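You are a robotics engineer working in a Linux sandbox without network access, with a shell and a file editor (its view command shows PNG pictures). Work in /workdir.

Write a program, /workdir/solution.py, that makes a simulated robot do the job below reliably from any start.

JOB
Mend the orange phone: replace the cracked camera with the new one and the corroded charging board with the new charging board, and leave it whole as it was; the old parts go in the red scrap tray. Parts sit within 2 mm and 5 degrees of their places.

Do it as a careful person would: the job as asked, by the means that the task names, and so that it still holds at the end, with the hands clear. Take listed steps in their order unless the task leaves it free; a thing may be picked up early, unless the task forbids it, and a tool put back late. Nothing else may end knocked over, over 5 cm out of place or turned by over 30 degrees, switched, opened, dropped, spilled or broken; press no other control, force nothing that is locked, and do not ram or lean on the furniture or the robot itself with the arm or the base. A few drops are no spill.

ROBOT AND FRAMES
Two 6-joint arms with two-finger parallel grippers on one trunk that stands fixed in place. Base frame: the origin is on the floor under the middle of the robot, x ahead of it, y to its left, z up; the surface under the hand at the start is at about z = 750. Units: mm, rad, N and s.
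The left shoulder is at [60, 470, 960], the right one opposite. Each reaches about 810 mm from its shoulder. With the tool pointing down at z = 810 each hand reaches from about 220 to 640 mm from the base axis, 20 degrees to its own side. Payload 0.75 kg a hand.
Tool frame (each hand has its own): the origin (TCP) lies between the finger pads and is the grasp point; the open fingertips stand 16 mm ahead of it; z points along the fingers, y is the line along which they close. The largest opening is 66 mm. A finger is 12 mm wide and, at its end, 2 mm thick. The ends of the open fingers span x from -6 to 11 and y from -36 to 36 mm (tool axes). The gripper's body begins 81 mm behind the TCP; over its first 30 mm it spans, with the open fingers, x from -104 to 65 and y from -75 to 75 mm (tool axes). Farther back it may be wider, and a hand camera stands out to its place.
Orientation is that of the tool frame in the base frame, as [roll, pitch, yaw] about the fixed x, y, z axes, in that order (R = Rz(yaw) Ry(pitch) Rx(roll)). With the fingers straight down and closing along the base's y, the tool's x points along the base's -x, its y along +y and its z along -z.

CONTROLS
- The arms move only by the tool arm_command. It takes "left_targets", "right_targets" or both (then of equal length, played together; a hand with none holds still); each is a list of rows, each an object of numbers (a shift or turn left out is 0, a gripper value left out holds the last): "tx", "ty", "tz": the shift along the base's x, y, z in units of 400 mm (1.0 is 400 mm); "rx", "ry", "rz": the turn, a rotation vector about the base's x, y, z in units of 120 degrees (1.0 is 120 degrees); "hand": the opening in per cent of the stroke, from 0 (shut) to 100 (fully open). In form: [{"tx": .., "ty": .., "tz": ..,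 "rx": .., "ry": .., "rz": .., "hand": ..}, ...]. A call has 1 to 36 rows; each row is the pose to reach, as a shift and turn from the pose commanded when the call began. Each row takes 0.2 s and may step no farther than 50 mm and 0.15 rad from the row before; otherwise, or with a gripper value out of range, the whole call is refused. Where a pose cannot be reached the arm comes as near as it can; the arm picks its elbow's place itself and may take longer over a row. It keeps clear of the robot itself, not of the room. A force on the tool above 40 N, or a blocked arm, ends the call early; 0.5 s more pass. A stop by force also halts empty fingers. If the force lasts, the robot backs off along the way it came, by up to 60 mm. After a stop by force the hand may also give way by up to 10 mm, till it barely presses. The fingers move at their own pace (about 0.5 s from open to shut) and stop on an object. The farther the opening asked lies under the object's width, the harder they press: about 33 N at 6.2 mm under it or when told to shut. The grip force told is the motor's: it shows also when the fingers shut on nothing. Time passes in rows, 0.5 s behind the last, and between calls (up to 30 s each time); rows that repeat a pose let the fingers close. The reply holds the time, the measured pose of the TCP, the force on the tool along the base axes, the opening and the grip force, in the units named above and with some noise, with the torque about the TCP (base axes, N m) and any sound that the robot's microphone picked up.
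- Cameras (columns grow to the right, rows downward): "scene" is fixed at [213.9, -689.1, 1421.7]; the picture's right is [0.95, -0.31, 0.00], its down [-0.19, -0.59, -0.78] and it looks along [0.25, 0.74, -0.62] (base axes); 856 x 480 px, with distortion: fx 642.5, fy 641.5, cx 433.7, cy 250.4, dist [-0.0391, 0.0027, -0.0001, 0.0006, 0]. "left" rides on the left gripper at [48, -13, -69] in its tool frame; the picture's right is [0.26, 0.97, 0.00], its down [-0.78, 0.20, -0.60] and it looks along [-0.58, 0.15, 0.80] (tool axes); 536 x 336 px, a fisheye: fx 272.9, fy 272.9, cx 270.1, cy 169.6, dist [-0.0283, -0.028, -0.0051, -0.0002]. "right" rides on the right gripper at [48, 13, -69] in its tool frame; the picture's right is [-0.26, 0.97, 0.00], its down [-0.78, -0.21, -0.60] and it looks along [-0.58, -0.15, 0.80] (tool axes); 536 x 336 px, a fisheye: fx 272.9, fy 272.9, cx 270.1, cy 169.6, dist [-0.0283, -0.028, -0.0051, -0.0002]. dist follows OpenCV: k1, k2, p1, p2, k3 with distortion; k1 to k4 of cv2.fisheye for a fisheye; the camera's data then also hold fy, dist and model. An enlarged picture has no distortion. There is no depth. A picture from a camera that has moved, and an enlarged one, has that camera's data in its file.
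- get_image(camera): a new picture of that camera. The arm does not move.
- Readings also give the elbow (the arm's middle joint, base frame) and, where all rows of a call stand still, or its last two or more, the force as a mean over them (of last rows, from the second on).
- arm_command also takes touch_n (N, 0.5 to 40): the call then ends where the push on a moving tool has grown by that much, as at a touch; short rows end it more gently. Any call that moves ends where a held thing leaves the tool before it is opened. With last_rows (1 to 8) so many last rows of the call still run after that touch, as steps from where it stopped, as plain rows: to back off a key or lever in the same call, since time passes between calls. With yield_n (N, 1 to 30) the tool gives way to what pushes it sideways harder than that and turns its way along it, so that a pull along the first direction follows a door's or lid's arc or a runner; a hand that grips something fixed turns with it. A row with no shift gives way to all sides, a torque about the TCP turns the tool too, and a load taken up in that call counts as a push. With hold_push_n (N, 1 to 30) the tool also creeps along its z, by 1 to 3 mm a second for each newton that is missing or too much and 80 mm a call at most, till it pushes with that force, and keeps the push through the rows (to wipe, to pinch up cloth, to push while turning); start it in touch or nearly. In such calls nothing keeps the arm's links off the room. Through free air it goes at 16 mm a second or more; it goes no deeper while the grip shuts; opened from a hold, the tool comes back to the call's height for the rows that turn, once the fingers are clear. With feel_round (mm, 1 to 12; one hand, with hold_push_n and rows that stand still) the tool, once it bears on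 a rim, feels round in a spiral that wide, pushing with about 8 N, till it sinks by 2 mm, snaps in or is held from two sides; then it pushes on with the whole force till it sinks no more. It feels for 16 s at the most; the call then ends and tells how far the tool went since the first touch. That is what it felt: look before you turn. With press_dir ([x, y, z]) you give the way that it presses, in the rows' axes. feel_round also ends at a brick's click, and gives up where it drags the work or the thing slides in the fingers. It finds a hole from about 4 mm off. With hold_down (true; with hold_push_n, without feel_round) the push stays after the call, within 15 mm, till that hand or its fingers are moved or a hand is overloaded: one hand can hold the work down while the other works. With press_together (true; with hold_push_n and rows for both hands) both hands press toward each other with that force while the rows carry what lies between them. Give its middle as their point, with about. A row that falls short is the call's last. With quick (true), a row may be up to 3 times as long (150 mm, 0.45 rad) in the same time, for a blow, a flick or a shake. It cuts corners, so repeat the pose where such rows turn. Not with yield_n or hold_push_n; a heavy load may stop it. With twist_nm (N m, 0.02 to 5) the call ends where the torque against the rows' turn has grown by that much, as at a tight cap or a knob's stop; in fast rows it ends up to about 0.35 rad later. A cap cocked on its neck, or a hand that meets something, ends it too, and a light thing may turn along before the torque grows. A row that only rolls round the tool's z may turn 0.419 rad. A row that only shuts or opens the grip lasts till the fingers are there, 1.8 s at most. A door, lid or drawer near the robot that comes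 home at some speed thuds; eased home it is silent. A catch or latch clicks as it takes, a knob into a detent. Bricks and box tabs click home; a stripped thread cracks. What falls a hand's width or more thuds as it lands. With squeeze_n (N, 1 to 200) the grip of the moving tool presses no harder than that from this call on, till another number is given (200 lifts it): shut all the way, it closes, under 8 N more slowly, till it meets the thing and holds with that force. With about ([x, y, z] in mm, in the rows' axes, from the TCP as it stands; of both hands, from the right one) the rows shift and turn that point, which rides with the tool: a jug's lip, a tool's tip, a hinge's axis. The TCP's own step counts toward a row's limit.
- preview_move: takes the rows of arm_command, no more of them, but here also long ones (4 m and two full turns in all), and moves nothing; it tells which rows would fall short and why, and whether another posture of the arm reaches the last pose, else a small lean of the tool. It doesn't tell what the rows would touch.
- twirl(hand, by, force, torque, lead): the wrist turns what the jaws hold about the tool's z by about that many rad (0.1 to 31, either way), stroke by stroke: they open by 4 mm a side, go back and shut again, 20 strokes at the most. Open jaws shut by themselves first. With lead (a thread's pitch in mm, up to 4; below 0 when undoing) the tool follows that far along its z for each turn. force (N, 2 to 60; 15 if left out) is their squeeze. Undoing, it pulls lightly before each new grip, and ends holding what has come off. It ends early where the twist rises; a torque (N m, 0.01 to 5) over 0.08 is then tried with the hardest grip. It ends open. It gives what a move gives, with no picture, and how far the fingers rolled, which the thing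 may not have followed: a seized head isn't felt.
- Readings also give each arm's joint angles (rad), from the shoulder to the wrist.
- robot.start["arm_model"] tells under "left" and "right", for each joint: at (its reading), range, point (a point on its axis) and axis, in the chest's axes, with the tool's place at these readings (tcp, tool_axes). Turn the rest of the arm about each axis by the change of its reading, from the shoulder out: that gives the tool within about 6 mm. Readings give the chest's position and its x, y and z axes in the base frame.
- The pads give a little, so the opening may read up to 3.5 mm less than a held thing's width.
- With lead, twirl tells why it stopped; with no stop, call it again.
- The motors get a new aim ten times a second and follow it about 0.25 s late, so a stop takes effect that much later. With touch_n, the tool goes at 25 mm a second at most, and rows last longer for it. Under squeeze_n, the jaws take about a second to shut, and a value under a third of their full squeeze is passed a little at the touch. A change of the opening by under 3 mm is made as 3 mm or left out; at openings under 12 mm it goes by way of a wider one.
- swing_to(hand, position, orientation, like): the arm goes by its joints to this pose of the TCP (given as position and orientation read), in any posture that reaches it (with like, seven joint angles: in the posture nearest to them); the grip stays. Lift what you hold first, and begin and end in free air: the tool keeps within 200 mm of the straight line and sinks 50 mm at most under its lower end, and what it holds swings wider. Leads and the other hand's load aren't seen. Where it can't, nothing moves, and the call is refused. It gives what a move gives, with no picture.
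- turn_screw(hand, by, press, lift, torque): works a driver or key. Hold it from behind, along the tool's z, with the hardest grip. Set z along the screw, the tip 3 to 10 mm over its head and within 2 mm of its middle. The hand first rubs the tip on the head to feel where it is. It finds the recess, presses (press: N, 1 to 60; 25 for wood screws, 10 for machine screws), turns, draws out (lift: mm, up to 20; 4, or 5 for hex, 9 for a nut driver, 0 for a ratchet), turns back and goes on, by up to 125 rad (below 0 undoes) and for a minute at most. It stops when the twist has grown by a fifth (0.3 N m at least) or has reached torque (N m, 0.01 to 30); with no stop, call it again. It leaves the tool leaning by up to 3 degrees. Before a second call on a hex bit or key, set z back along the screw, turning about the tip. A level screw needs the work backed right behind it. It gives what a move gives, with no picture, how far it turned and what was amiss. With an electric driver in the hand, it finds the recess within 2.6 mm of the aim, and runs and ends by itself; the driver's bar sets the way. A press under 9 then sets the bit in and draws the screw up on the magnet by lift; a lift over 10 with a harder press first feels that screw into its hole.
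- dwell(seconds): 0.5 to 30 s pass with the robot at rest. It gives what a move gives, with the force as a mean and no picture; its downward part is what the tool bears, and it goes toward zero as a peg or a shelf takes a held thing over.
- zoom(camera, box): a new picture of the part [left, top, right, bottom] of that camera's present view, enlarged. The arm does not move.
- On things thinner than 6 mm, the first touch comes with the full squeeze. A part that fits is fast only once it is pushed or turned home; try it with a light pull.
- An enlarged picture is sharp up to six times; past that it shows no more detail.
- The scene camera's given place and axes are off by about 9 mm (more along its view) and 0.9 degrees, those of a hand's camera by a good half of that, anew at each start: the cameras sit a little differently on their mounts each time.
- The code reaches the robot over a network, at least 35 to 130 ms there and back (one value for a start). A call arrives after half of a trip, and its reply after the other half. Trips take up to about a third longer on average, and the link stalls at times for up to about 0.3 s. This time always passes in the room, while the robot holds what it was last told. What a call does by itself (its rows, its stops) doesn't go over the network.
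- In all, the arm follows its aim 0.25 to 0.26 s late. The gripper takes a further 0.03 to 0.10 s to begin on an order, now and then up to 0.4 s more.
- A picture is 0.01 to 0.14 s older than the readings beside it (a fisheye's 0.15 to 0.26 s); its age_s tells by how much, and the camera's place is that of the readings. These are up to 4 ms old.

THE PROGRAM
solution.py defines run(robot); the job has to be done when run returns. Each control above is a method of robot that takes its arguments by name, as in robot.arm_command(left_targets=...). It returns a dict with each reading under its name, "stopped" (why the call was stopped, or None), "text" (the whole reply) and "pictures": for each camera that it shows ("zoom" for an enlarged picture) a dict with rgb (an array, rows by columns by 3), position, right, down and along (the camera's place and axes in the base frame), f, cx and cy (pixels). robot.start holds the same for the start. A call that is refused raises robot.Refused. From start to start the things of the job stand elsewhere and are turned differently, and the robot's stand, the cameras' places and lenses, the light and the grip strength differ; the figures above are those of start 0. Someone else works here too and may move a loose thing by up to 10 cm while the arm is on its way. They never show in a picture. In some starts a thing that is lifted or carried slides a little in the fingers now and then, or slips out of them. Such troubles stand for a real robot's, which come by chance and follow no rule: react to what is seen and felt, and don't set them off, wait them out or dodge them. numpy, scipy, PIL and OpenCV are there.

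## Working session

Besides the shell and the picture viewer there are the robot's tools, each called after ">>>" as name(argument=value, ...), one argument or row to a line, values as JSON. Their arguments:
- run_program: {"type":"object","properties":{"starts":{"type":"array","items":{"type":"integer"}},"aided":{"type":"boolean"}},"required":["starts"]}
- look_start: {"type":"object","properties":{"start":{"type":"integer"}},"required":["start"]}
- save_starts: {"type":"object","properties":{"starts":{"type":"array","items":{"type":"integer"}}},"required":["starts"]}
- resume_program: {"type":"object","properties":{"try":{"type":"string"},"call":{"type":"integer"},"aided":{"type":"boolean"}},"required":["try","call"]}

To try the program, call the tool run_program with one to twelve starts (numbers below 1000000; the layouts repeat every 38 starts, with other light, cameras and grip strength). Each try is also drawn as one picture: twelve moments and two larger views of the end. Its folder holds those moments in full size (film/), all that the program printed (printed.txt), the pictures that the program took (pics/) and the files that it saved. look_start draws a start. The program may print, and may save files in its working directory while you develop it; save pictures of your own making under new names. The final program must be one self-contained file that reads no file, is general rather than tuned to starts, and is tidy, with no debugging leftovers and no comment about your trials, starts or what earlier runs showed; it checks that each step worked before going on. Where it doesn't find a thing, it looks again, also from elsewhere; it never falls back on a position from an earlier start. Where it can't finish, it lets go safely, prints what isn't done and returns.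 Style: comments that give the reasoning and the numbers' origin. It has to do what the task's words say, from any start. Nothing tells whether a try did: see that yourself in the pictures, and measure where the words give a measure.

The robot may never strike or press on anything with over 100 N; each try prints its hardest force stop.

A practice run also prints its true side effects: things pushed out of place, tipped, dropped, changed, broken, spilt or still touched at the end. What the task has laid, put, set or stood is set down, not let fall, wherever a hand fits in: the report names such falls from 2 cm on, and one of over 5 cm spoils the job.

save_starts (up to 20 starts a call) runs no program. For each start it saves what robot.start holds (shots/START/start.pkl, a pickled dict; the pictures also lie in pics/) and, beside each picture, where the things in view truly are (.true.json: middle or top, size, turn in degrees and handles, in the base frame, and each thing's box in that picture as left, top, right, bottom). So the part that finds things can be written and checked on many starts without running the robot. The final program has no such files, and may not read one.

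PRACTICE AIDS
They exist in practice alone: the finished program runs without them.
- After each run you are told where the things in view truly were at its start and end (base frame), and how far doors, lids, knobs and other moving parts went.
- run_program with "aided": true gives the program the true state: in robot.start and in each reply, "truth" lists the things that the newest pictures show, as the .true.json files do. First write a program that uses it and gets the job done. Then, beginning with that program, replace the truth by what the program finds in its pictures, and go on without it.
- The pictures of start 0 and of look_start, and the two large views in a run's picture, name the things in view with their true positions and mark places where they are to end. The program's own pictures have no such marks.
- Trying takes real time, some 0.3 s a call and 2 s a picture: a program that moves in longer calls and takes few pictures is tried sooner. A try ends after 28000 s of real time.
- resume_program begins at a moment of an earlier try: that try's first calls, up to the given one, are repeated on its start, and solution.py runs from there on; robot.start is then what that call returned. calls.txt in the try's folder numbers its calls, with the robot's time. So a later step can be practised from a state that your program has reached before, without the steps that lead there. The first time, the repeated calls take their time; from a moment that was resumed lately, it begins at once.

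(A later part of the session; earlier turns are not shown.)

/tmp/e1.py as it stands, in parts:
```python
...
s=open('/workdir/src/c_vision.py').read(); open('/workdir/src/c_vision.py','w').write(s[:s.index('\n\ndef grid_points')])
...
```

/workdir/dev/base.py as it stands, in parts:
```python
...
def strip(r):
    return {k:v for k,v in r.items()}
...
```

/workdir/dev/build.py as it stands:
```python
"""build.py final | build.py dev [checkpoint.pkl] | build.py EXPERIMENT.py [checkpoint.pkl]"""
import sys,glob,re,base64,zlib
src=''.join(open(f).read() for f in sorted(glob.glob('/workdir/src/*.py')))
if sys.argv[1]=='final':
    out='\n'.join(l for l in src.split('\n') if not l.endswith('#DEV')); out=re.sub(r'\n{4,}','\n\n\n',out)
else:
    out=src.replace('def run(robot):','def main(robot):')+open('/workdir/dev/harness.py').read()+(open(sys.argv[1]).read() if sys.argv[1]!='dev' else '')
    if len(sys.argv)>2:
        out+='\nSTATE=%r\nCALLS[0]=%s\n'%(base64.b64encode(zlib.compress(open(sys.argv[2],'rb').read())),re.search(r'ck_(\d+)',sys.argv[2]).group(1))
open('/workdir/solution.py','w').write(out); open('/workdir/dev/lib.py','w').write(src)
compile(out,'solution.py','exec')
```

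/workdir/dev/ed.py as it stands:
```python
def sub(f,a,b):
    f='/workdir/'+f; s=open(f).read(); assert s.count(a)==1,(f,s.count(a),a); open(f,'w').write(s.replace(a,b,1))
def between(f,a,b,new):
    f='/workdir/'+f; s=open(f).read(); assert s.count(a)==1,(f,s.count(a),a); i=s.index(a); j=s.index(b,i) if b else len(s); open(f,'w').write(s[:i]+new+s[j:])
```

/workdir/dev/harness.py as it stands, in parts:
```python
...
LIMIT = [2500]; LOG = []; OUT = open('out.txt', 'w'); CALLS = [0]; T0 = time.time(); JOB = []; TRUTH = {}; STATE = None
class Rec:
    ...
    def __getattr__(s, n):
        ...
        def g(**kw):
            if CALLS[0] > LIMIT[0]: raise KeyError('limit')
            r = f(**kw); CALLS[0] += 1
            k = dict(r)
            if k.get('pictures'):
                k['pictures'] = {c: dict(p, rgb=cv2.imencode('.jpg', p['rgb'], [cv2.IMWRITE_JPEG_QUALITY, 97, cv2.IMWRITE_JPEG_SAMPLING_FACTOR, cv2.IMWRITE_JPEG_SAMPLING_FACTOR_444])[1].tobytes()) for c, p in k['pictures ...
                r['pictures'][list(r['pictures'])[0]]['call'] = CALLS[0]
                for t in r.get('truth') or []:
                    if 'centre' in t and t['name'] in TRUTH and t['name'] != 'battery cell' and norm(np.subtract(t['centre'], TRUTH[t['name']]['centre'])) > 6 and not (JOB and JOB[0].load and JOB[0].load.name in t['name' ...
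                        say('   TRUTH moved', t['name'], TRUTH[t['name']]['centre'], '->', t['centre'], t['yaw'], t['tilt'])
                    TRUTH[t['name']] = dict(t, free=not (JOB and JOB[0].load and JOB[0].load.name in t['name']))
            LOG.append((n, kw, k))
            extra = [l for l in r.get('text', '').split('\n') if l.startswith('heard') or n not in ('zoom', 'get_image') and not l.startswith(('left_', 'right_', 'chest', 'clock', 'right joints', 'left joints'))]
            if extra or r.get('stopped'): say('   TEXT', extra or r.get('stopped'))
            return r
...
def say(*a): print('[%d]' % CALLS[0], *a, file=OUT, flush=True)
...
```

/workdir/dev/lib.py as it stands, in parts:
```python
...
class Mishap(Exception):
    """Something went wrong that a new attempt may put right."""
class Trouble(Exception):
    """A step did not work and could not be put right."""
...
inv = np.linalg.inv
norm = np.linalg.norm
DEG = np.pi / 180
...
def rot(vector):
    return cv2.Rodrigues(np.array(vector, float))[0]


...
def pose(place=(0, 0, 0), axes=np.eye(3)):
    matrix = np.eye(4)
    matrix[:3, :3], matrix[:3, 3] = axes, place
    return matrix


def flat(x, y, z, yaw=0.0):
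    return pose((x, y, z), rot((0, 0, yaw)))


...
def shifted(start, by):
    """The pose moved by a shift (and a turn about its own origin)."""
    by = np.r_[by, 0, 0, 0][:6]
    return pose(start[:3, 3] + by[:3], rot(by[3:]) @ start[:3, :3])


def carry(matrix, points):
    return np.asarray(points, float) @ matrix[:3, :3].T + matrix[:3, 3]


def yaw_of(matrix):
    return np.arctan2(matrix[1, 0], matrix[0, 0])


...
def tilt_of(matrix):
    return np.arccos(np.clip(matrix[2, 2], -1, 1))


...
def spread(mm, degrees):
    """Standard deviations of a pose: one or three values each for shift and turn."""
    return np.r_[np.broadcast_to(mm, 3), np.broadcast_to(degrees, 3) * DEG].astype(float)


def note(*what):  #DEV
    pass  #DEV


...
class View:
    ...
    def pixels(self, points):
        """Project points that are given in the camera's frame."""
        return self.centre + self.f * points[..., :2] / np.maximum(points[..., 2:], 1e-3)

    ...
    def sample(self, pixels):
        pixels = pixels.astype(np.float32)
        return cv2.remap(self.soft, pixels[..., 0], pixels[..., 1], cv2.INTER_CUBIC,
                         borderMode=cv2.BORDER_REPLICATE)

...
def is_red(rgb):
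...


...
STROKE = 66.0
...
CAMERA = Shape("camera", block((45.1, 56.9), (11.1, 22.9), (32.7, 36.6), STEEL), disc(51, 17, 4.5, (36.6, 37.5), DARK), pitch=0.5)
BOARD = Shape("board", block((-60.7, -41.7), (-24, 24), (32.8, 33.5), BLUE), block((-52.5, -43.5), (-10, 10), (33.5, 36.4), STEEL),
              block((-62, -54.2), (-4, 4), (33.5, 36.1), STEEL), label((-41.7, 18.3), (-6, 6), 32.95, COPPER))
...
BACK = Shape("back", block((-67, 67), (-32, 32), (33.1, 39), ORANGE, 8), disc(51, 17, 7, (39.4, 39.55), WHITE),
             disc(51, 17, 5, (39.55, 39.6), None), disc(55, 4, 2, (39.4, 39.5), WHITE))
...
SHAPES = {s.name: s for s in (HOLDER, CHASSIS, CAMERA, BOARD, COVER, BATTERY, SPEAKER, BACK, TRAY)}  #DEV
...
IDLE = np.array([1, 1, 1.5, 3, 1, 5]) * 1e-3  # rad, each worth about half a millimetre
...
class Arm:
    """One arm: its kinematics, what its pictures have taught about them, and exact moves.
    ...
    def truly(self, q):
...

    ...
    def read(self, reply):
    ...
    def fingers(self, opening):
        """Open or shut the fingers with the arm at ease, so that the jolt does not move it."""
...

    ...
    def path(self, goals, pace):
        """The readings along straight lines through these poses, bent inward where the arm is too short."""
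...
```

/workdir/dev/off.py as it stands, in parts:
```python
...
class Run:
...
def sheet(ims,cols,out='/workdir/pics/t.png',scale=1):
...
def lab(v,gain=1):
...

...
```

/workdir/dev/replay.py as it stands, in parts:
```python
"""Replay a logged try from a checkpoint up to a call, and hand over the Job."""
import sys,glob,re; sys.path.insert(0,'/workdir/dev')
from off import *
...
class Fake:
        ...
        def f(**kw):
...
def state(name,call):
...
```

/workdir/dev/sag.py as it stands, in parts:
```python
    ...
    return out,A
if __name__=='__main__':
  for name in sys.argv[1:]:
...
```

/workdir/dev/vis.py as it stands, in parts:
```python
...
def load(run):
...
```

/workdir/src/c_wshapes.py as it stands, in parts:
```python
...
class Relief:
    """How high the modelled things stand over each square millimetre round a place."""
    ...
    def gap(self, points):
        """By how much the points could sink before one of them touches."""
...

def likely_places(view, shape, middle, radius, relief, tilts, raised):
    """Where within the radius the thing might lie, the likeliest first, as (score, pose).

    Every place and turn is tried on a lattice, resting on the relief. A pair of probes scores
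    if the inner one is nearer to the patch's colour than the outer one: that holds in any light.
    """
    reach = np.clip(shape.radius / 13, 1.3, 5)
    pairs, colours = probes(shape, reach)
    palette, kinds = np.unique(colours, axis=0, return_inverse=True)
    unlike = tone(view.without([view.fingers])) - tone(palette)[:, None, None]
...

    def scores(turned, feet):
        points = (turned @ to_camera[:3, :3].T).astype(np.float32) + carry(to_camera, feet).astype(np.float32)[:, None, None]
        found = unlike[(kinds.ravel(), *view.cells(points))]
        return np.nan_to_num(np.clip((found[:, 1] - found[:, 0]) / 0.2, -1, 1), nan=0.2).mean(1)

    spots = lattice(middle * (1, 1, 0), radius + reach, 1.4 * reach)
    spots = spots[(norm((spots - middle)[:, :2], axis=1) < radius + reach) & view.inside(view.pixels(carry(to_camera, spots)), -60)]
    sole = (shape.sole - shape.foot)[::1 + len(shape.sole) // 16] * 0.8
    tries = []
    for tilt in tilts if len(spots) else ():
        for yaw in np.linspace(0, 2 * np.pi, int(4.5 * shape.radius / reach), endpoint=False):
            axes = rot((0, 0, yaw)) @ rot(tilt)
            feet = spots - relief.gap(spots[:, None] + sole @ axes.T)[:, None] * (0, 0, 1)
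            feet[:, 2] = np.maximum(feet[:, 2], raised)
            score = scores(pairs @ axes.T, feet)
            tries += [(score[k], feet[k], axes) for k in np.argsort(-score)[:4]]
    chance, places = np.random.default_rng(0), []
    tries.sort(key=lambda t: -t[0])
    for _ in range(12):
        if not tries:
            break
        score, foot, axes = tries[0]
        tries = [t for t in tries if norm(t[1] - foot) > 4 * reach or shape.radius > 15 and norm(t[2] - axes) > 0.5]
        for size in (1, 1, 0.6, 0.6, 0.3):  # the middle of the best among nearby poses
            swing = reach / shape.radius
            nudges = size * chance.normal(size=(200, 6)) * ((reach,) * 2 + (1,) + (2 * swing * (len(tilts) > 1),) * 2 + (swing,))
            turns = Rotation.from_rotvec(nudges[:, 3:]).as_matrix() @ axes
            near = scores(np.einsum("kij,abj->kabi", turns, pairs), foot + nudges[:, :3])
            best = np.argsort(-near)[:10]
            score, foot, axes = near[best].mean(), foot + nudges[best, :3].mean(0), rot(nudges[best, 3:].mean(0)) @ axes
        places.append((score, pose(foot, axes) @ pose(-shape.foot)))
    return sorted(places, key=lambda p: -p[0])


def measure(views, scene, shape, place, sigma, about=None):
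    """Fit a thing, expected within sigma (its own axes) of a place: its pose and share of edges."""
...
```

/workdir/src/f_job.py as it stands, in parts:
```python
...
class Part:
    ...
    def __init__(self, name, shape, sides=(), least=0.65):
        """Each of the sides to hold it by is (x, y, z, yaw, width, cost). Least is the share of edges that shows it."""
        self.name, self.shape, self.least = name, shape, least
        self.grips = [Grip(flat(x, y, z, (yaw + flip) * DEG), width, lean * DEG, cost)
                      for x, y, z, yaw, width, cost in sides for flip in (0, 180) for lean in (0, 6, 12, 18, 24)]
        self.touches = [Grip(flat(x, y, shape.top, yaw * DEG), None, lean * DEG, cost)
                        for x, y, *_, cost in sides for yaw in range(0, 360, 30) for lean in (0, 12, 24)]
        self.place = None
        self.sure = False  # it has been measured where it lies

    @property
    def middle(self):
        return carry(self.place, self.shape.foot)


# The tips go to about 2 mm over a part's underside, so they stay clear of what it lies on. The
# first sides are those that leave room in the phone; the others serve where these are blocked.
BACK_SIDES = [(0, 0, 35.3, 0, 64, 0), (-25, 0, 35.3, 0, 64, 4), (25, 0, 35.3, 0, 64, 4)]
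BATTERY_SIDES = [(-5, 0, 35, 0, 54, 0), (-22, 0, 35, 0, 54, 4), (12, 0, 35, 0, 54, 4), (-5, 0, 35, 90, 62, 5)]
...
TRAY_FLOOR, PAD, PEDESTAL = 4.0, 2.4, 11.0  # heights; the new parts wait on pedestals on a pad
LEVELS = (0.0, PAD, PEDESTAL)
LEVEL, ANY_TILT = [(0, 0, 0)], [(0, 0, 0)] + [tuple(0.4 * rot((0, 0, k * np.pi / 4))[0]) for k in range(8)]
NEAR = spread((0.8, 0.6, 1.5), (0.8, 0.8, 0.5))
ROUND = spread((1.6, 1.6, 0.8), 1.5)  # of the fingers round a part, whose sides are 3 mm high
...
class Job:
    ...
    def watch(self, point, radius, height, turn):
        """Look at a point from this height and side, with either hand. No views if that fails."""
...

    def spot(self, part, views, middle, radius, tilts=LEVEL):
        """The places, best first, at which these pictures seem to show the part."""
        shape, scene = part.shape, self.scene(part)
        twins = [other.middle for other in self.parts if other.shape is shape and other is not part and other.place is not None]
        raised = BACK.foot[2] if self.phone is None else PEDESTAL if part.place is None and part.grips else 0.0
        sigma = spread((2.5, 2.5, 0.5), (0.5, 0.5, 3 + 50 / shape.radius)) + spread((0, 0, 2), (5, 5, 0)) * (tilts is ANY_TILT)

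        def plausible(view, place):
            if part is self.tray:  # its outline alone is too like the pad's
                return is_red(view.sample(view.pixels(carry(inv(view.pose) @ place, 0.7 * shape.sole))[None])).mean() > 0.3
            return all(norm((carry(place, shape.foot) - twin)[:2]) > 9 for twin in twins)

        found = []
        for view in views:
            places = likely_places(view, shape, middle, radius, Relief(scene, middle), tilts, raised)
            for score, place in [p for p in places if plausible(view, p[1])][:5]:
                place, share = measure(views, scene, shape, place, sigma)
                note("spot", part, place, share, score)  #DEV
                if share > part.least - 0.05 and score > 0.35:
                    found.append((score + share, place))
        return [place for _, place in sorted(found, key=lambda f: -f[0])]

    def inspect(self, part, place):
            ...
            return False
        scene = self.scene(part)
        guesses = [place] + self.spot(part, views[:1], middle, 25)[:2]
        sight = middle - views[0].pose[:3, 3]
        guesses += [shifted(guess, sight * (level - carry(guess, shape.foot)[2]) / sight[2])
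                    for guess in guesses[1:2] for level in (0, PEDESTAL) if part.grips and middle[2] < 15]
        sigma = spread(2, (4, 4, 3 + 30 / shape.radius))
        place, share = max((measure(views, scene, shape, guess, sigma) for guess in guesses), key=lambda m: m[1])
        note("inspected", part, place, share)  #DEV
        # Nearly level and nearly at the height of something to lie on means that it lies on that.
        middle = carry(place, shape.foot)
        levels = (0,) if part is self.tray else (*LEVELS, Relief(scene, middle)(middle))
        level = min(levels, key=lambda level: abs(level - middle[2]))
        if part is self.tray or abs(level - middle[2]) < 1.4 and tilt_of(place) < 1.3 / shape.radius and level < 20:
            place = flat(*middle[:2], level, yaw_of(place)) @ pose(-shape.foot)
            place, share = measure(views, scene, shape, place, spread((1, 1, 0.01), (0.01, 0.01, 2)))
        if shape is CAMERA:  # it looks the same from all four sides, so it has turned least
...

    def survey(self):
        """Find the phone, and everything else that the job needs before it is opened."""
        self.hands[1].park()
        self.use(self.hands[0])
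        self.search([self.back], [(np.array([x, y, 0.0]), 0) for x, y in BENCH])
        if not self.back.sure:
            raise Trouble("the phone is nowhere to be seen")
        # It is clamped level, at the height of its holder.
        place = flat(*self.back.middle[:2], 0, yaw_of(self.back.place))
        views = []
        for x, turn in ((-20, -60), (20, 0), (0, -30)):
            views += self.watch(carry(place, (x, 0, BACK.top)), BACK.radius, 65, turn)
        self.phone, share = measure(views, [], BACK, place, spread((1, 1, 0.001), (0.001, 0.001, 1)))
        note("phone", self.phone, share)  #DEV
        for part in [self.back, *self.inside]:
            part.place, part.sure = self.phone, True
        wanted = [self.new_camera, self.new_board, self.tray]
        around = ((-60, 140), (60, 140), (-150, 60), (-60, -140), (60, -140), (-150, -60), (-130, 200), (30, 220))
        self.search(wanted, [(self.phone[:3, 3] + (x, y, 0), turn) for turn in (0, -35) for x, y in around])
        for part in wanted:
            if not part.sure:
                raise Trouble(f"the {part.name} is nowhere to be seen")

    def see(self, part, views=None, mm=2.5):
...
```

```bash
cd /workdir; python3 - <<'EOF'
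import sys; sys.path.insert(0,'/workdir/dev')
from ed import *
sub('src/c_wshapes.py','''def likely_places(view, shape, middle, radius, relief, tilts, raised):
''','''def resting(shape, yaw, spots, relief, fallen):
    """How the thing could lie with its middle over each of these spots, as (axes, middles).

    It lies level, or, if it may have fallen, leans so that its middle is as low as can be.
    """
    sole = (shape.sole - shape.foot)[::1 + len(shape.sole) // 16] * 0.9
    sole = np.vstack([sole, sole[::2] / 2])
    level = rot((0, 0, yaw))
    under = relief(spots[:, None] + sole @ level.T)
    yield level, spots + under.max(1)[:, None] * (0, 0, 1)
    spots = spots[np.ptp(under, axis=1) > 2]
    if fallen and len(spots):
        turns = [level @ rot(tilt * rot((0, 0, k * np.pi / 4))[0]) for tilt in (0.22, 0.45, 0.7) for k in range(8)]
        heights = np.array([-relief.gap(spots[:, None] + sole @ axes.T) for axes in turns])
        for axes, height in zip(turns, heights):
            yield axes, (spots + height[:, None] * (0, 0, 1))[height < heights.min(0) + 2]


def likely_places(view, shape, middle, radius, relief, raised, fallen):
''')
between('src/c_wshapes.py','''    sole = (shape.sole - shape.foot)[::1 + len(shape.sole) // 16] * 0.8
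''','''    chance, places = np''','''    tries = []
    for yaw in np.linspace(0, 2 * np.pi, int(4.5 * shape.radius / reach), endpoint=False):
        for axes, feet in resting(shape, yaw, spots, relief, fallen):
            feet[:, 2] = np.maximum(feet[:, 2], raised)
            score = scores(pairs @ axes.T, feet)
            tries += [(score[k], feet[k], axes) for k in np.argsort(-score)[:4]]
''')
sub('src/c_wshapes.py','(2 * swing * (len(tilts) > 1),)','(2 * swing * fallen,)')
sub('src/f_job.py','''LEVEL, ANY_TILT = [(0, 0, 0)], [(0, 0, 0)] + [tuple(0.4 * rot((0, 0, k * np.pi / 4))[0]) for k in range(8)]
''','''CLEARLY = 0.73  # from two sides a part shows 0.8 to 1 of its edges, and what only resembles it 0.3 to 0.7
''')
between('src/f_job.py','''    def spot(self, part''','''    def survey(self):''','''    def taken(self, part, place):
        """Whether this place is that of the part's twin: the old and the new look alike."""
        return any(other.shape is part.shape and other is not part and other.place is not None
                   and norm((carry(place, part.shape.foot) - other.middle)[:2]) < 9 for other in self.parts)

    def spot(self, part, views, middle, radius):
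        """The places, best first, at which these pictures seem to show the part."""
        shape, scene, fallen = part.shape, self.scene(part), part.place is not None and part is not self.tray
        raised = BACK.foot[2] if self.phone is None else PEDESTAL if part.place is None and part.grips else 0.0
        sigma = spread((2.5, 2.5, 0.5), (0.5, 0.5, 3 + 50 / shape.radius)) + spread((0, 0, 2), (5, 5, 0)) * fallen

        def plausible(view, place):
            if part is self.tray:  # its outline alone is too like the pad's
                return is_red(view.sample(view.pixels(carry(inv(view.pose) @ place, 0.7 * shape.sole))[None])).mean() > 0.3
            return not self.taken(part, place)

        found = []
        for view in views:
            places = likely_places(view, shape, middle, radius, Relief(scene, middle), raised, fallen)
            for score, place in [p for p in places if plausible(view, p[1])][:5]:
                place, share = measure(views, scene, shape, place, sigma)
                note("spot", part, place, share, score)  #DEV
                if share > part.least - 0.05 and score > 0.35:
                    found.append((score + share, place))
        return [place for _, place in sorted(found, key=lambda f: -f[0])]

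    def inspect(self, part, place):
        """Measure a part from two sides, which also gives its height. True if it is clearly there."""
        shape, views = part.shape, []
        middle = carry(place, shape.foot)
        for turn in (-25, 25, 0, -50):
            if len(views) < 2:
                views += self.watch(middle, shape.radius + 10, max(middle[2] + 25, 50, 1.2 * shape.radius), turn)[-1:]
        if not views:
            return False
        scene = self.scene(part)
        guesses = [place] + self.spot(part, views[:1], middle, 25)[:2] + self.spot(part, views[1:], middle, 25)[:1]
        sight = middle - views[0].pose[:3, 3]
        guesses += [shifted(guess, sight * (level - carry(guess, shape.foot)[2]) / sight[2])
                    for guess in guesses[1:2] for level in (0, PEDESTAL) if part.grips and middle[2] < 15]
        sigma = spread(2, (4, 4, 3 + 30 / shape.radius))
        place, share = max((measure(views, scene, shape, guess, sigma) for guess in guesses), key=lambda m: m[1])
        if share < 0.85:  # a steep tilt takes a second go
            place, share = max((place, share), measure(views, scene, shape, place, sigma), key=lambda m: m[1])
        note("inspected", part, place, share)  #DEV
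        # Nearly level and nearly at the height of something to lie on means that it lies on that.
        middle = carry(place, shape.foot)
        levels = (0,) if part is self.tray else (*LEVELS, Relief(scene, middle)(middle))
        level = min(levels, key=lambda level: abs(level - middle[2]))
        if part is self.tray or abs(level - middle[2]) < 1.4 and tilt_of(place) < 1.3 / shape.radius and level < 20:
            place = flat(*middle[:2], level, yaw_of(place)) @ pose(-shape.foot)
            place, share = measure(views, scene, shape, place, spread((1, 1, 0.01), (0.01, 0.01, 2)))
        if shape is CAMERA:  # it looks the same from all four sides, so it has turned least
            quarters = np.round((yaw_of(self.phone if part.place is None else part.place) - yaw_of(place)) / (np.pi / 2))
            place = place @ flat(*shape.foot, quarters * np.pi / 2) @ pose(-shape.foot)
        if share >= part.least and not self.taken(part, place):
            part.sightings.append((share, place))
            if share >= CLEARLY:
                part.accept()
        return part.sure

    def search(self, parts, lookouts):
        """Look round these points, each from a given side, till all the parts are clearly seen."""
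        for point, turn in lookouts:
            if not all(part.sure for part in parts):
                views = self.watch(point, 100, 100, turn)
                for part in parts:
                    if not part.sure:
                        any(self.inspect(part, place) for place in self.spot(part, views, point, 130)[:2])
        for part in parts:
            if not part.sure:
                part.accept()

    def find(self, part):
        """Find a part that is not where it was: it may have fallen, or have been moved by 10 cm."""
        middle = part.middle * (1, 1, 0)
        ways = ((0, 0, 0), (0, 0, -45), (0, 0, 45), (-60, 0, 0), (0, -70, -40), (0, 70, 0), (50, 0, 30), (0, 0, -90))
        self.inspect(part, part.place)
        self.search([part], [(middle + (x, y, 0), turn) for x, y, turn in ways])

''')
sub('src/f_job.py','''        if not self.back.sure:
            raise Trouble("the phone is nowhere to be seen")
''','')
sub('src/f_job.py','''        wanted = [self.new_camera, self.new_board, self.tray]
''','')
sub('src/f_job.py','''        self.search(wanted, [(self.phone[:3, 3] + (x, y, 0), turn) for turn in (0, -35) for x, y in around])
        for part in wanted:
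            if not part.sure:
                raise Trouble(f"the {part.name} is nowhere to be seen")
''','''        lookouts = [(self.phone[:3, 3] + (x, y, 0), turn) for turn in (0, -35) for x, y in around]
        self.search([self.new_camera, self.new_board, self.tray], lookouts)
''')
sub('src/f_job.py','''        self.sure = False  # it has been measured where it lies

''','''        self.sure = False  # it has been measured where it lies
        self.sightings = []  # (share of edges, pose) while it is being sought

    def accept(self):
        """Take the best sighting for the part's place."""
        if not self.sightings:
            raise Trouble(f"the {self.name} is nowhere to be seen")
        self.place, self.sure, self.sightings = max(self.sightings, key=lambda s: s[0])[1], True, []

''')
EOF
python3 dev/build.py dev; cat > dev/findtest.py <<'EOF'
"""Offline: redo each inspect of a fallen part on the logged pictures."""
import sys,glob,re,time; sys.path.insert(0,'/workdir/dev')
from replay import *
def fresh():
    keep=lib.Hand; lib.Hand=lambda *a:None; j=lib.Job(None); lib.Hand=keep; return j
def cases(name):
    R=Run(name); txt=open(f'/workdir/runs/{name}/out.txt').read().split('\n'); out=[]; want=False
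    for l in txt:
        if 'MISHAP' in l and ('purpose' in l or 'left the tool' in l or 'lost' in l): want=True
        m=re.match(r'\[(\d+)\] inspected (.*?) \[.*\|true \[(.*?)\] (\S+) (\S+) (\S+)$',l)
        if m and want: out.append((int(m[1]),m[2],np.array(m[3].split(),float),float(m[4]),float(m[5]),float(m[6]))); want=False
    return R,out
def one(name):
    R,C=cases(name)
    for call,pname,t,tyaw,ttilt,old in C:
        job0,_=state(name,call); j=fresh(); j.phone=job0.phone
        part=[p for p in j.parts if p.name==pname][0]
        e=[p for p in R.parts if p[0]==call and p[1]=='inspected'][0]
        scene=[(lib.SHAPES[n],p) for n,p in e[5]]; j.scene=lambda without=None:scene
        for p,q in zip(j.parts,job0.parts): p.place=q.place
        last=[p for p in R.parts if p[0]<call and p[1]=='load' and p[2]==pname][-1]
        V=[R.views[n] for n in sorted(R.views) if n<=call][-4:]; V=[V[1],V[3]]
        # the pose at the fall: where both views look, with the last turn seen in the hand
        drop=[l for l in open(f'/workdir/runs/{name}/out.txt') if 'DROP' in l and call-14<int(l[1:l.index(']')])<call]
        mid=np.array(drop[0].split('[')[2].strip(']\n').split(),float) if drop else np.r_[t[:2],45]
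        part.place=shifted(last[3],mid+j.phone[:3,3]-carry(last[3],part.shape.foot))
        it=iter(V); j.watch=lambda *a:[next(it)]
        got=[]; lib.note=lambda k,*a:got.append(a) if k=='inspected' else None
        t0=time.time(); j.inspect(part,part.place); _,place,share=got[-1]
        p=inv(j.phone)@place; f=carry(p,part.shape.foot)
        print(name[:3],name[9:],call,pname[:14],'true',t,tyaw,ttilt,'| got',f.round(0),round(yaw_of(p)/DEG),round(tilt_of(p)/DEG),'share %.2f (was %.2f)'%(share,old),'%.1fs'%(time.time()-t0),'' if share>=.73 else '<<<',flush=True)
if __name__=='__main__':
    from multiprocessing import Pool
    Pool(2).map(one,sys.argv[1:],1)
EOF
cd dev; OMP_NUM_THREADS=1 python3 findtest.py $(cd ../runs; ls -d 021_* 019_start{3,5,6,8}) 2>&1 | sort | cut -c1-150
```

```text
019 3 762 battery true [-31. -24.  34.] 1.0 6.0 | got [-32. -24.  38.] 1 7 share 0.88 (was 0.46) 4.9s 
019 5 332 corroded charg true [-22.   0.  33.] 0.0 0.0 | got [-22.   0.  33.] 0 0 share 0.94 (was 0.93) 4.3s 
019 6 444 phone back true [  1. -12.  31.] 2.0 7.0 | got [  1. -12.  35.] 2 7 share 0.89 (was 0.35) 4.0s 
019 8 410 mainboard cove true [  28. -157.    0.] 76.0 8.0 | got [  28. -156.    4.] 75 8 share 0.93 (was 0.93) 3.6s 
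021 0 440 mainboard cove true [23. -5. 34.] 0.0 0.0 | got [23. -5. 34.] 0 0 share 0.94 (was 0.94) 4.2s 
021 0 590 phone back true [ -1. -74.   0.] 1.0 8.0 | got [ -1. -74.   4.] 1 9 share 0.89 (was 0.40) 3.3s 
021 0 84 phone back true [ -1. -73.   0.] 3.0 8.0 | got [ -0. -72.   4.] 3 9 share 0.85 (was 0.35) 3.6s 
021 11 138 speaker housin true [-84. -46.   0.] 32.0 18.0 | got [-84. -46.   4.] 32 18 share 0.85 (was 0.86) 4.0s 
021 11 227 cracked camera true [22. 36.  8.] 162.0 180.0 | got [52. 16. 28.] 174 40 share 0.53 (was 0.28) 2.6s <<<
021 12 160 mainboard cove true [-21.  13.  34.] 0.0 1.0 | got [-20.  13.  34.] 0 1 share 0.97 (was 0.97) 4.4s 
021 12 318 corroded charg true [-112.   59.    0.] 0.0 12.0 | got [-112.   59.    5.] 0 11 share 0.91 (was 0.91) 3.7s 
021 12 359 corroded charg true [ 62. 142.   4.] -28.0 5.0 | got [ 63. 141.   5.] -28 5 share 0.66 (was 0.47) 2.8s <<<
021 13 193 cracked camera true [49. 81.  0.] 82.0 0.0 | got [49. 81.  0.] -8 2 share 0.97 (was 0.97) 2.6s 
021 13 258 new camera true [14. 61.  0.] 0.0 0.0 | got [14. 61. -0.] 180 1 share 0.97 (was 0.96) 2.6s 
021 13 294 new camera true [18. 67.  0.] 0.0 0.0 | got [18. 67. -0.] 0 1 share 0.96 (was 0.97) 2.9s 
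021 13 459 new charging b true [-76.  89.   0.] 1.0 4.0 | got [-76.  88.   2.] 1 6 share 0.88 (was 0.88) 3.1s 
021 13 530 mainboard cove true [-118.   32.    0.] 0.0 0.0 | got [-118.   32.   -0.] 0 1 share 0.93 (was 0.93) 3.4s 
021 15 137 speaker housin true [-62. -58.   6.] 53.0 2.0 | got [-61. -58.   7.] 53 3 share 0.82 (was 0.82) 4.2s 
021 15 199 mainboard cove true [46.  0. 34.] 0.0 0.0 | got [46. -0. 35.] 0 1 share 0.81 (was 0.81) 5.1s 
021 15 310 new camera true [44. 35.  8.] 186.0 180.0 | got [42. 26. 48.] 0 3 share 0.27 (was 0.63) 2.3s <<<
021 16 108 battery true [-98. -94.   0.] 1.0 0.0 | got [-98. -94.  -0.] 1 1 share 0.96 (was 0.96) 4.3s 
021 16 163 mainboard cove true [15. -3. 34.] 0.0 0.0 | got [14. -3. 34.] 0 0 share 0.98 (was 0.98) 4.1s 
021 16 250 new camera true [44. 26. 34.] 0.0 0.0 | got [45. 26. 34.] 90 1 share 0.93 (was 0.93) 2.7s 
021 16 309 corroded charg true [-68.  43.   0.] -3.0 25.0 | got [-67.  42.  16.] -3 25 share 0.91 (was 0.91) 3.8s 
021 16 349 corroded charg true [ 38. 145.   4.] 0.0 13.0 | got [ 38. 144.  13.] 0 13 share 0.79 (was 0.77) 4.3s 
021 17 191 cracked camera true [ 23. 101.   4.] 41.0 0.0 | got [ 22. 100.   4.] 41 2 share 0.83 (was 0.84) 2.4s 
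021 17 220 new camera true [ 1. 82. 20.] 0.0 0.0 | got [ 1. 81. 20.] -1 4 share 0.92 (was 0.90) 2.8s 
021 18 187 cracked camera true [47. 42.  8.] 7.0 0.0 | got [47. 42.  8.] 7 1 share 0.92 (was 0.92) 3.1s 
021 19 188 mainboard cove true [46. -8. 33.] 4.0 6.0 | got [46. -8. 36.] 4 5 share 0.85 (was 0.85) 4.9s 
021 19 283 new camera true [38. 35.  8.] 180.0 180.0 | got [39. 33. 39.] 0 2 share 0.28 (was 0.28) 2.6s <<<
021 19 79 phone back true [ 0.  0. 34.] 0.0 0.0 | got [-0. -0. 34.] 0 1 share 0.88 (was 0.88) 3.7s 
021 3 146 speaker housin true [-100.  -21.    0.] 0.0 0.0 | got [-100.  -21.    0.] 0 1 share 0.81 (was 0.81) 4.3s 
021 3 177 mainboard cove true [-44. -14.  34.] -1.0 5.0 | got [-44. -14.  36.] -1 5 share 0.94 (was 0.94) 4.2s 
021 3 205 mainboard cove true [-88. -21.   5.] -2.0 7.0 | got [-88. -21.   7.] -2 6 share 0.92 (was 0.92) 4.1s 
021 3 415 corroded charg true [-30.  10.  34.] 0.0 1.0 | got [-30.  10.  35.] 0 2 share 0.74 (was 0.74) 4.9s 
021 3 482 corroded charg true [12. 95.  0.] -27.0 15.0 | got [12. 95. 10.] -27 15 share 0.93 (was 0.47) 3.7s 
021 4 85 phone back true [  0. -48.   0.] 0.0 38.0 | got [  0. -46.  19.] 0 38 share 0.86 (was 0.32) 3.3s 
021 9 158 mainboard cove true [ 49. -19.  31.] 9.0 6.0 | got [ 49. -19.  35.] 10 6 share 0.87 (was 0.87) 4.6s 
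021 9 246 new camera true [ -2. 118.   0.] 3.0 0.0 | got [ -2. 118.  -0.] -177 1 share 0.98 (was 0.94) 2.5s 
021 9 392 new charging b true [-33.  20.  34.] 0.0 1.0 | got [-33.  20.  35.] 0 2 share 0.89 (was 0.89) 4.4s 
```

```bash
cd /workdir; grep -n "force" runs/021_start13/out.txt | head; awk -F'[][]' -v a=388 -v b=432 '$2>=a && $2<=b' runs/021_start13/out.txt | grep -v spot | cut -c1-190; grep -n -E "^ *(40[5-9]|41[0-2])\b" runs/021_start13/calls.txt | cut -c1-200
```

```text
267:[307]    TEXT ['stops so far: 1, the hardest at 40 N', 'stopped in row 2 (right hand): the force on the tool passed its limit at 40 N (the readings are from after the stop); the commanded pose is now the measured one']
268:[307] MISHAP stopped in row 2 (right hand): the force on the tool passed its limit at 40 N (the readings are from after the stop); the commanded pose is now the measured one
[388]    TEXT ['stops so far: 1, the hardest at 40 N']
[388]       settle 0 [-0.51  0.55 -1.34] [0.12 0.22 0.26]
[389]    TEXT ['stops so far: 1, the hardest at 40 N']
[389]    down [ 0.42  0.38 -0.05] [ 0.34 -0.24 -0.12]
[389]       settle 0 [-0.42 -0.38  0.05] [-0.34  0.24  0.12]
[390]    TEXT ['stops so far: 1, the hardest at 40 N']
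[390] gripped 18.8 [0.51 0.39 0.3 ]
[392] located left [341.46 -59.52  19.56] [-0.06  0.03 -0.13] [ 0.04 -0.06  0.07] 0.81
[392] load corroded charging board [-134.67   78.13    0.42] yaw -0.1 tilt 0.6 |true [-135.   78.    0.] 0 1 0.89 [ 0.2   0.13  0.27  0.5  -0.02  0.1 ]
[393]    TEXT ['stops so far: 1, the hardest at 40 N']
[394]    TEXT ['stops so far: 1, the hardest at 40 N']
[396] located left [341.72 -59.35  32.24] [ 0.08 -0.12  0.19] [-0.06  0.02 -0.03] 0.82
[396] load corroded charging board [-134.37   78.2    13.16] yaw -0.2 tilt 0.7 |true [-135.   78.   13.] 0 1 0.91 [-0.   -0.02 -0.    0.15  0.03  0.03]
[397]    TEXT ['stops so far: 1, the hardest at 40 N']
[399] located left [542.32  22.17  51.06] [-2.62  3.62  0.58] [ 0.45 -0.65  0.14] 0.8
[399] load corroded charging board [ 58.9  140.7   31.91] yaw -45.2 tilt 1.2 |true [ 60. 142.  31.] -45 1 0.90 [ 0.24  0.01 -0.25 -0.08 -0.1   0.01]
[399] see scrap tray [ 69.85 145.02   0.  ] yaw 90.0 tilt 0.0 |true [ 70. 145.   0.] 0 0 0.93
[400]    TEXT ['stops so far: 1, the hardest at 40 N']
[401]    TEXT ['stops so far: 1, the hardest at 40 N']
[402]    TEXT ['stops so far: 1, the hardest at 40 N']
[403]    TEXT ['stops so far: 1, the hardest at 40 N']
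[403]       settle 3 [-0.45  1.45 -1.42] [0.28 0.29 0.01]
[404]    TEXT ['stops so far: 1, the hardest at 40 N']
[405]    TEXT ['stops so far: 1, the hardest at 40 N']
[406]    TEXT ['stops so far: 1, the hardest at 40 N']
[407]    TEXT ['stops so far: 1, the hardest at 40 N']
[407] laid 2.136084459269359
[408]    TEXT ['stops so far: 1, the hardest at 40 N']
[409]    TEXT ['stops so far: 1, the hardest at 40 N']
[409] MISHAP the corroded charging board has come to rest on something
[410]    TEXT ['stops so far: 1, the hardest at 40 N']
[411]    TEXT ['stops so far: 1, the hardest at 40 N']
[412]    TEXT ['stops so far: 1, the hardest at 40 N']
[413]    TEXT ['stops so far: 1, the hardest at 40 N']
[415] located left [517.2  110.24  71.32] [-0.12  0.75 -0.88] [-0.4   0.16  0.13] 0.78
[416]    TEXT ['stops so far: 1, the hardest at 40 N']
[418] located left [438.21  36.46  72.27] [0.48 0.12 0.14] [-0.11  0.03 -0.22] 0.82
[418] inspected corroded charging board [ 64.52 136.99   4.08] yaw -44.8 tilt 0.2 |true [ 65. 137.   4.] -45 0 0.90
[418] ==== STEP 5 new charging board in the phone real 871
[418] PLAN in the phone right grip [-48.   0.] 0 lean 0 new charging board [-21.85  -0.    32.8 ] yaw 0.0 tilt 0.0 off [ 0. -0.  0.]  1.2
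[419]    TEXT ['stops so far: 1, the hardest at 40 N']
[420]    TEXT ['stops so far: 1, the hardest at 40 N']
[421]    TEXT ['stops so far: 1, the hardest at 40 N']
[422]    TEXT ['stops so far: 1, the hardest at 40 N']
[423] located right [ 369.37 -211.97   96.16] [-0.2   1.02  0.41] [-0.3  -0.06  0.03] 0.75
[424]    TEXT ['stops so far: 1, the hardest at 40 N']
[425]    TEXT ['stops so far: 1, the hardest at 40 N']
[427] located right [369.11   6.57  52.69] [ 0.05 -0.98 -0.41] [0.22 0.21 0.06] 0.81
[427] see new charging board [-110.04  144.65   11.  ] yaw -0.0 tilt 0.0 |true [-111.  145.   11.] 0 0 0.87
[428]    TEXT ['stops so far: 1, the hardest at 40 N']
[430] located right [369.38   6.91  40.01] [0.24 0.19 0.06] [ 0.04 -0.02 -0.03] 0.77
[430] see new charging board [-109.91  144.65   10.95] yaw -0.0 tilt 0.0 |true [-111.  145.   11.] 0 0 0.87
[431]    TEXT ['stops so far: 1, the hardest at 40 N']
[432]    TEXT ['stops so far: 1, the hardest at 40 N']
[432]       settle 1 [-0.54 -0.21 -1.24] [ 0.03  0.01 -0.11]
405:405 615.3 s arm_command
406:406 617.3 s arm_command
407:407 619.3 s arm_command
408:408 620.4 s arm_command
409:409 623.0 s arm_command
410:410 624.2 s arm_command
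411:411 627.6 s arm_command
412:412 628.4 s swing_to
```

```bash
cd /workdir; sed -i "s/not l.startswith(('left_', 'right_', 'chest', 'clock', 'right joints', 'left joints'))/not l.startswith(('left_', 'right_', 'chest', 'clock', 'right joints', 'left joints', 'stops so far'))/" dev/harness.py; awk -F'[][]' -v a=282 -v b=322 '$2>=a && $2<=b' runs/021_start13/out.txt | grep -v -E "spot|TEXT \['stops so far: 1, the hardest at 40 N'\]" | cut -c1-190; cat > dev/t.py <<'EOF'
from off import *
R=Run('021_start13')
for n in range(300,309):
    k,kw,r=R.replies[n]
    if k=='arm_command':
        rows=kw['right_targets']; print(n,len(rows),[round(400*rows[-1][a],1) for a in('tx','ty','tz')],rows[-1].get('hand'),r['right_position'],r['right_wrist_force'],r['right_opening'])
ims=[lab(R.views[n]) for n in sorted(R.views) if 292<=n<=304][-4:]
sheet(ims,2,scale=.8)
EOF
cd dev; python3 t.py
```

```text
[282] DROP new camera [18.22 52.97 38.74]
[284] MISHAP dropped on purpose
[291] located right [496.17 -86.18  78.96] [-0.27 -0.13 -0.7 ] [-0.36 -0.01 -0.01] 0.83
[294] located right [ 507.07 -104.78   78.2 ] [ 0.37  0.09 -0.05] [-0.09  0.07 -0.03] 0.92
[294] inspected new camera [18.29 66.69 -0.12] yaw -89.9 tilt 0.7 |true [18. 67.  0.] 0 0 0.97
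[294] PLAN in the phone right grip [51. 17.] 0 lean 12 new camera [51.  17.  32.7] yaw 0.0 tilt 0.0 off [ 0. -0.  0.]  4.1
[298] located right [522.61 -72.04  43.26] [-0.16 -0.26  0.17] [ 0.14 -0.05  0.13] 0.78
[298] see new camera [18.22 66.68 -0.02] yaw -0.5 tilt 0.0 |true [18. 67.  0.] 0 0 0.89
[301] located right [523.67 -68.67  34.23] [-0.21 -0.38 -0.03] [ 0.07 -0.14 -0.05] 0.81
[301] see new camera [18.15 66.66 -0.03] yaw -0.5 tilt 0.0 |true [18. 67.  0.] 0 0 0.88
[302]       settle 0 [0.55 0.33 0.67] [ 0.08 -0.04  0.08]
[303]    down [-1.4  -1.4  -0.99] [-0.47  0.3  -0.09]
[306]       settle 3 [ 0.07  0.63 -0.21] [ 0.24 -0.01  0.05]
[307]    TEXT ['stops so far: 1, the hardest at 40 N', 'stopped in row 2 (right hand): the force on the tool passed its limit at 40 N (the readings are from after the stop); the commanded po
[307] MISHAP stopped in row 2 (right hand): the force on the tool passed its limit at 40 N (the readings are from after the stop); the commanded pose is now the measured one
[310] PLAN in the phone right grip [51. 17.] 0 lean 12 new camera [51.  17.  32.7] yaw 0.0 tilt 0.0 off [ 0. -0.  0.]  4.2
[314] located right [520.93 -71.67  41.92] [-0.    0.15  0.1 ] [ 0.03 -0.06  0.02] 0.78
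[314] see new camera [20.58 65.33 -0.04] yaw -3.7 tilt 0.0 |true [21. 66.  0.] -3 0 0.90
[317] located right [525.26 -71.67  31.33] [-0.1   0.04 -0.01] [ 0.03  0.07 -0.08] 0.8
[317] see new camera [20.65 65.38 -0.05] yaw -3.7 tilt 0.1 |true [21. 66.  0.] -3 0 0.91
[319]       settle 1 [-0.47 -0.24 -0.76] [-0.07 -0.02  0.05]
[320]    down [-0.43 -0.54 -0.16] [-0.24  0.25 -0.12]
[320]       settle 0 [0.43 0.54 0.16] [ 0.24 -0.25  0.12]
[321] gripped 10.9 [ 0.59 -0.31  0.78]
302 10 [3.3, -4.5, -8.7] None [519.9, -74.4, 774.1] [-10.8, -9.4, 2.7] 18.8
303 7 [-3.7, 0.6, -4.8] None [518.5, -76.1, 769.2] [-12.1, -11.3, 3.2] 18.8
304 5 [5.6, 5.4, 19.0] None [520.0, -74.4, 771.6] [-1.0, -0.5, -3.8] 18.8
305 5 [-4.3, -4.0, -12.7] None [519.7, -74.9, 771.7] [2.8, 2.5, 0.4] 18.8
306 5 [-1.7, -1.8, -8.3] None [519.8, -75.3, 770.4] [-1.3, -2.0, 3.8] 18.8
307 3 [2.8, 2.0, 10.6] 0.0 [519.7, -74.3, 772.6] [-0.8, -1.2, 0.0] 7.9
308 3 [3.1, 2.8, 10.5] 22.575757575757574 [519.9, -74.8, 772.8] [-1.0, -1.1, -3.1] 14.9
```

View /workdir/pics/t.png

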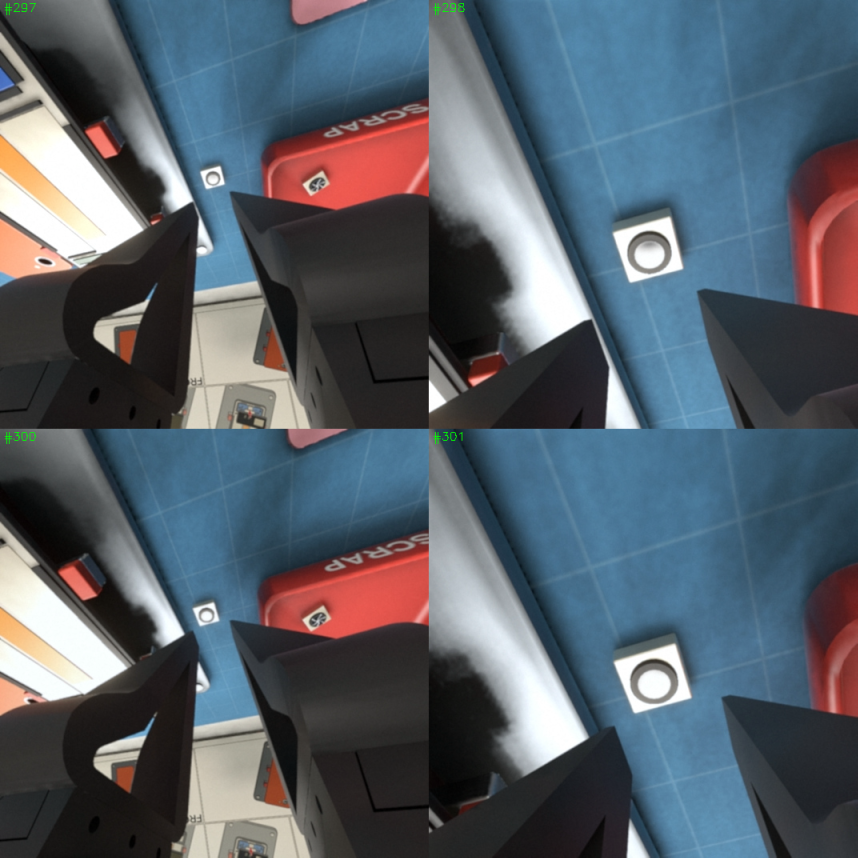

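```bash
cd /workdir; cat > dev/drops.py <<'EOF'


# ---- experiment: let go of loads at random moments, mostly over edges, to practise the recovery
import os
_rng = np.random.default_rng()
_follow = Arm.follow; _travel = Job.travel; ARMED = [False]; DROPS = [0]; LIMIT[0] = 1300
def _jtravel(s, goal, opening=None):
    ARMED[0] = s.load is not None and DROPS[0] < 8 and _rng.random() < {BOARD: 0.6, BACK: 0.5, CAMERA: 0.15}.get(s.load.shape, 0.4)
    try: _travel(s, goal, opening)
    finally: ARMED[0] = False
def _afollow(s, path, opening=None, free=True, least=IDLE):
    if ARMED[0] and len(path) > 3:
        ARMED[0] = False; job = JOB[0]; part = job.load
        relief = Relief(job.scene(part), part.middle); opts = []
        for k in range(2, len(path)):
            for u in (0.25, 0.5, 0.75, 1):
                q = path[k - 1] + u * (path[k] - path[k - 1]); place = s.truly(q)[0] @ job.hold
                under = relief(carry(place, part.shape.sole)); mid = carry(place, part.shape.foot)
                w = norm(s.truly(path[k])[0][:2, 3] - s.truly(path[k - 1])[0][:2, 3]) * (1 if np.ptp(under) > 7 and relief(mid) < 30 else 0.1)
                if part.shape is CAMERA and (abs(mid - job.phone[:3, 3])[:2] < (92, 58)).all(): w = 0
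                opts.append((w, k, q))
        w = np.array([o[0] for o in opts])
        if w.sum() > 0:
            _, k, q = opts[_rng.choice(len(w), p=w / w.sum())]; DROPS[0] += 1
            _follow(s, path[:k] + [q], opening, free, least)
            job.scene(); say('DROP', job.load.name, job.load.middle - job.phone[:3, 3], 'yaw %.0f' % (yaw_of(job.load.place) / DEG))
            s.fingers(min(STROKE, s.opening + 6)); s.fingers(0)
            raise Mishap('dropped on purpose')
    _follow(s, path, opening, free, least)
Job.travel = _jtravel; Arm.follow = _afollow
_drag = Job.drag; DRAGS = [0]
def _jdrag(s, part):
    DRAGS[0] += 1
    if DRAGS[0] > 4: raise Trouble('enough drags')
    _drag(s, part)
Job.drag = _jdrag
EOF
python3 dev/build.py dev/drops.py
```

```text
(no output)
```

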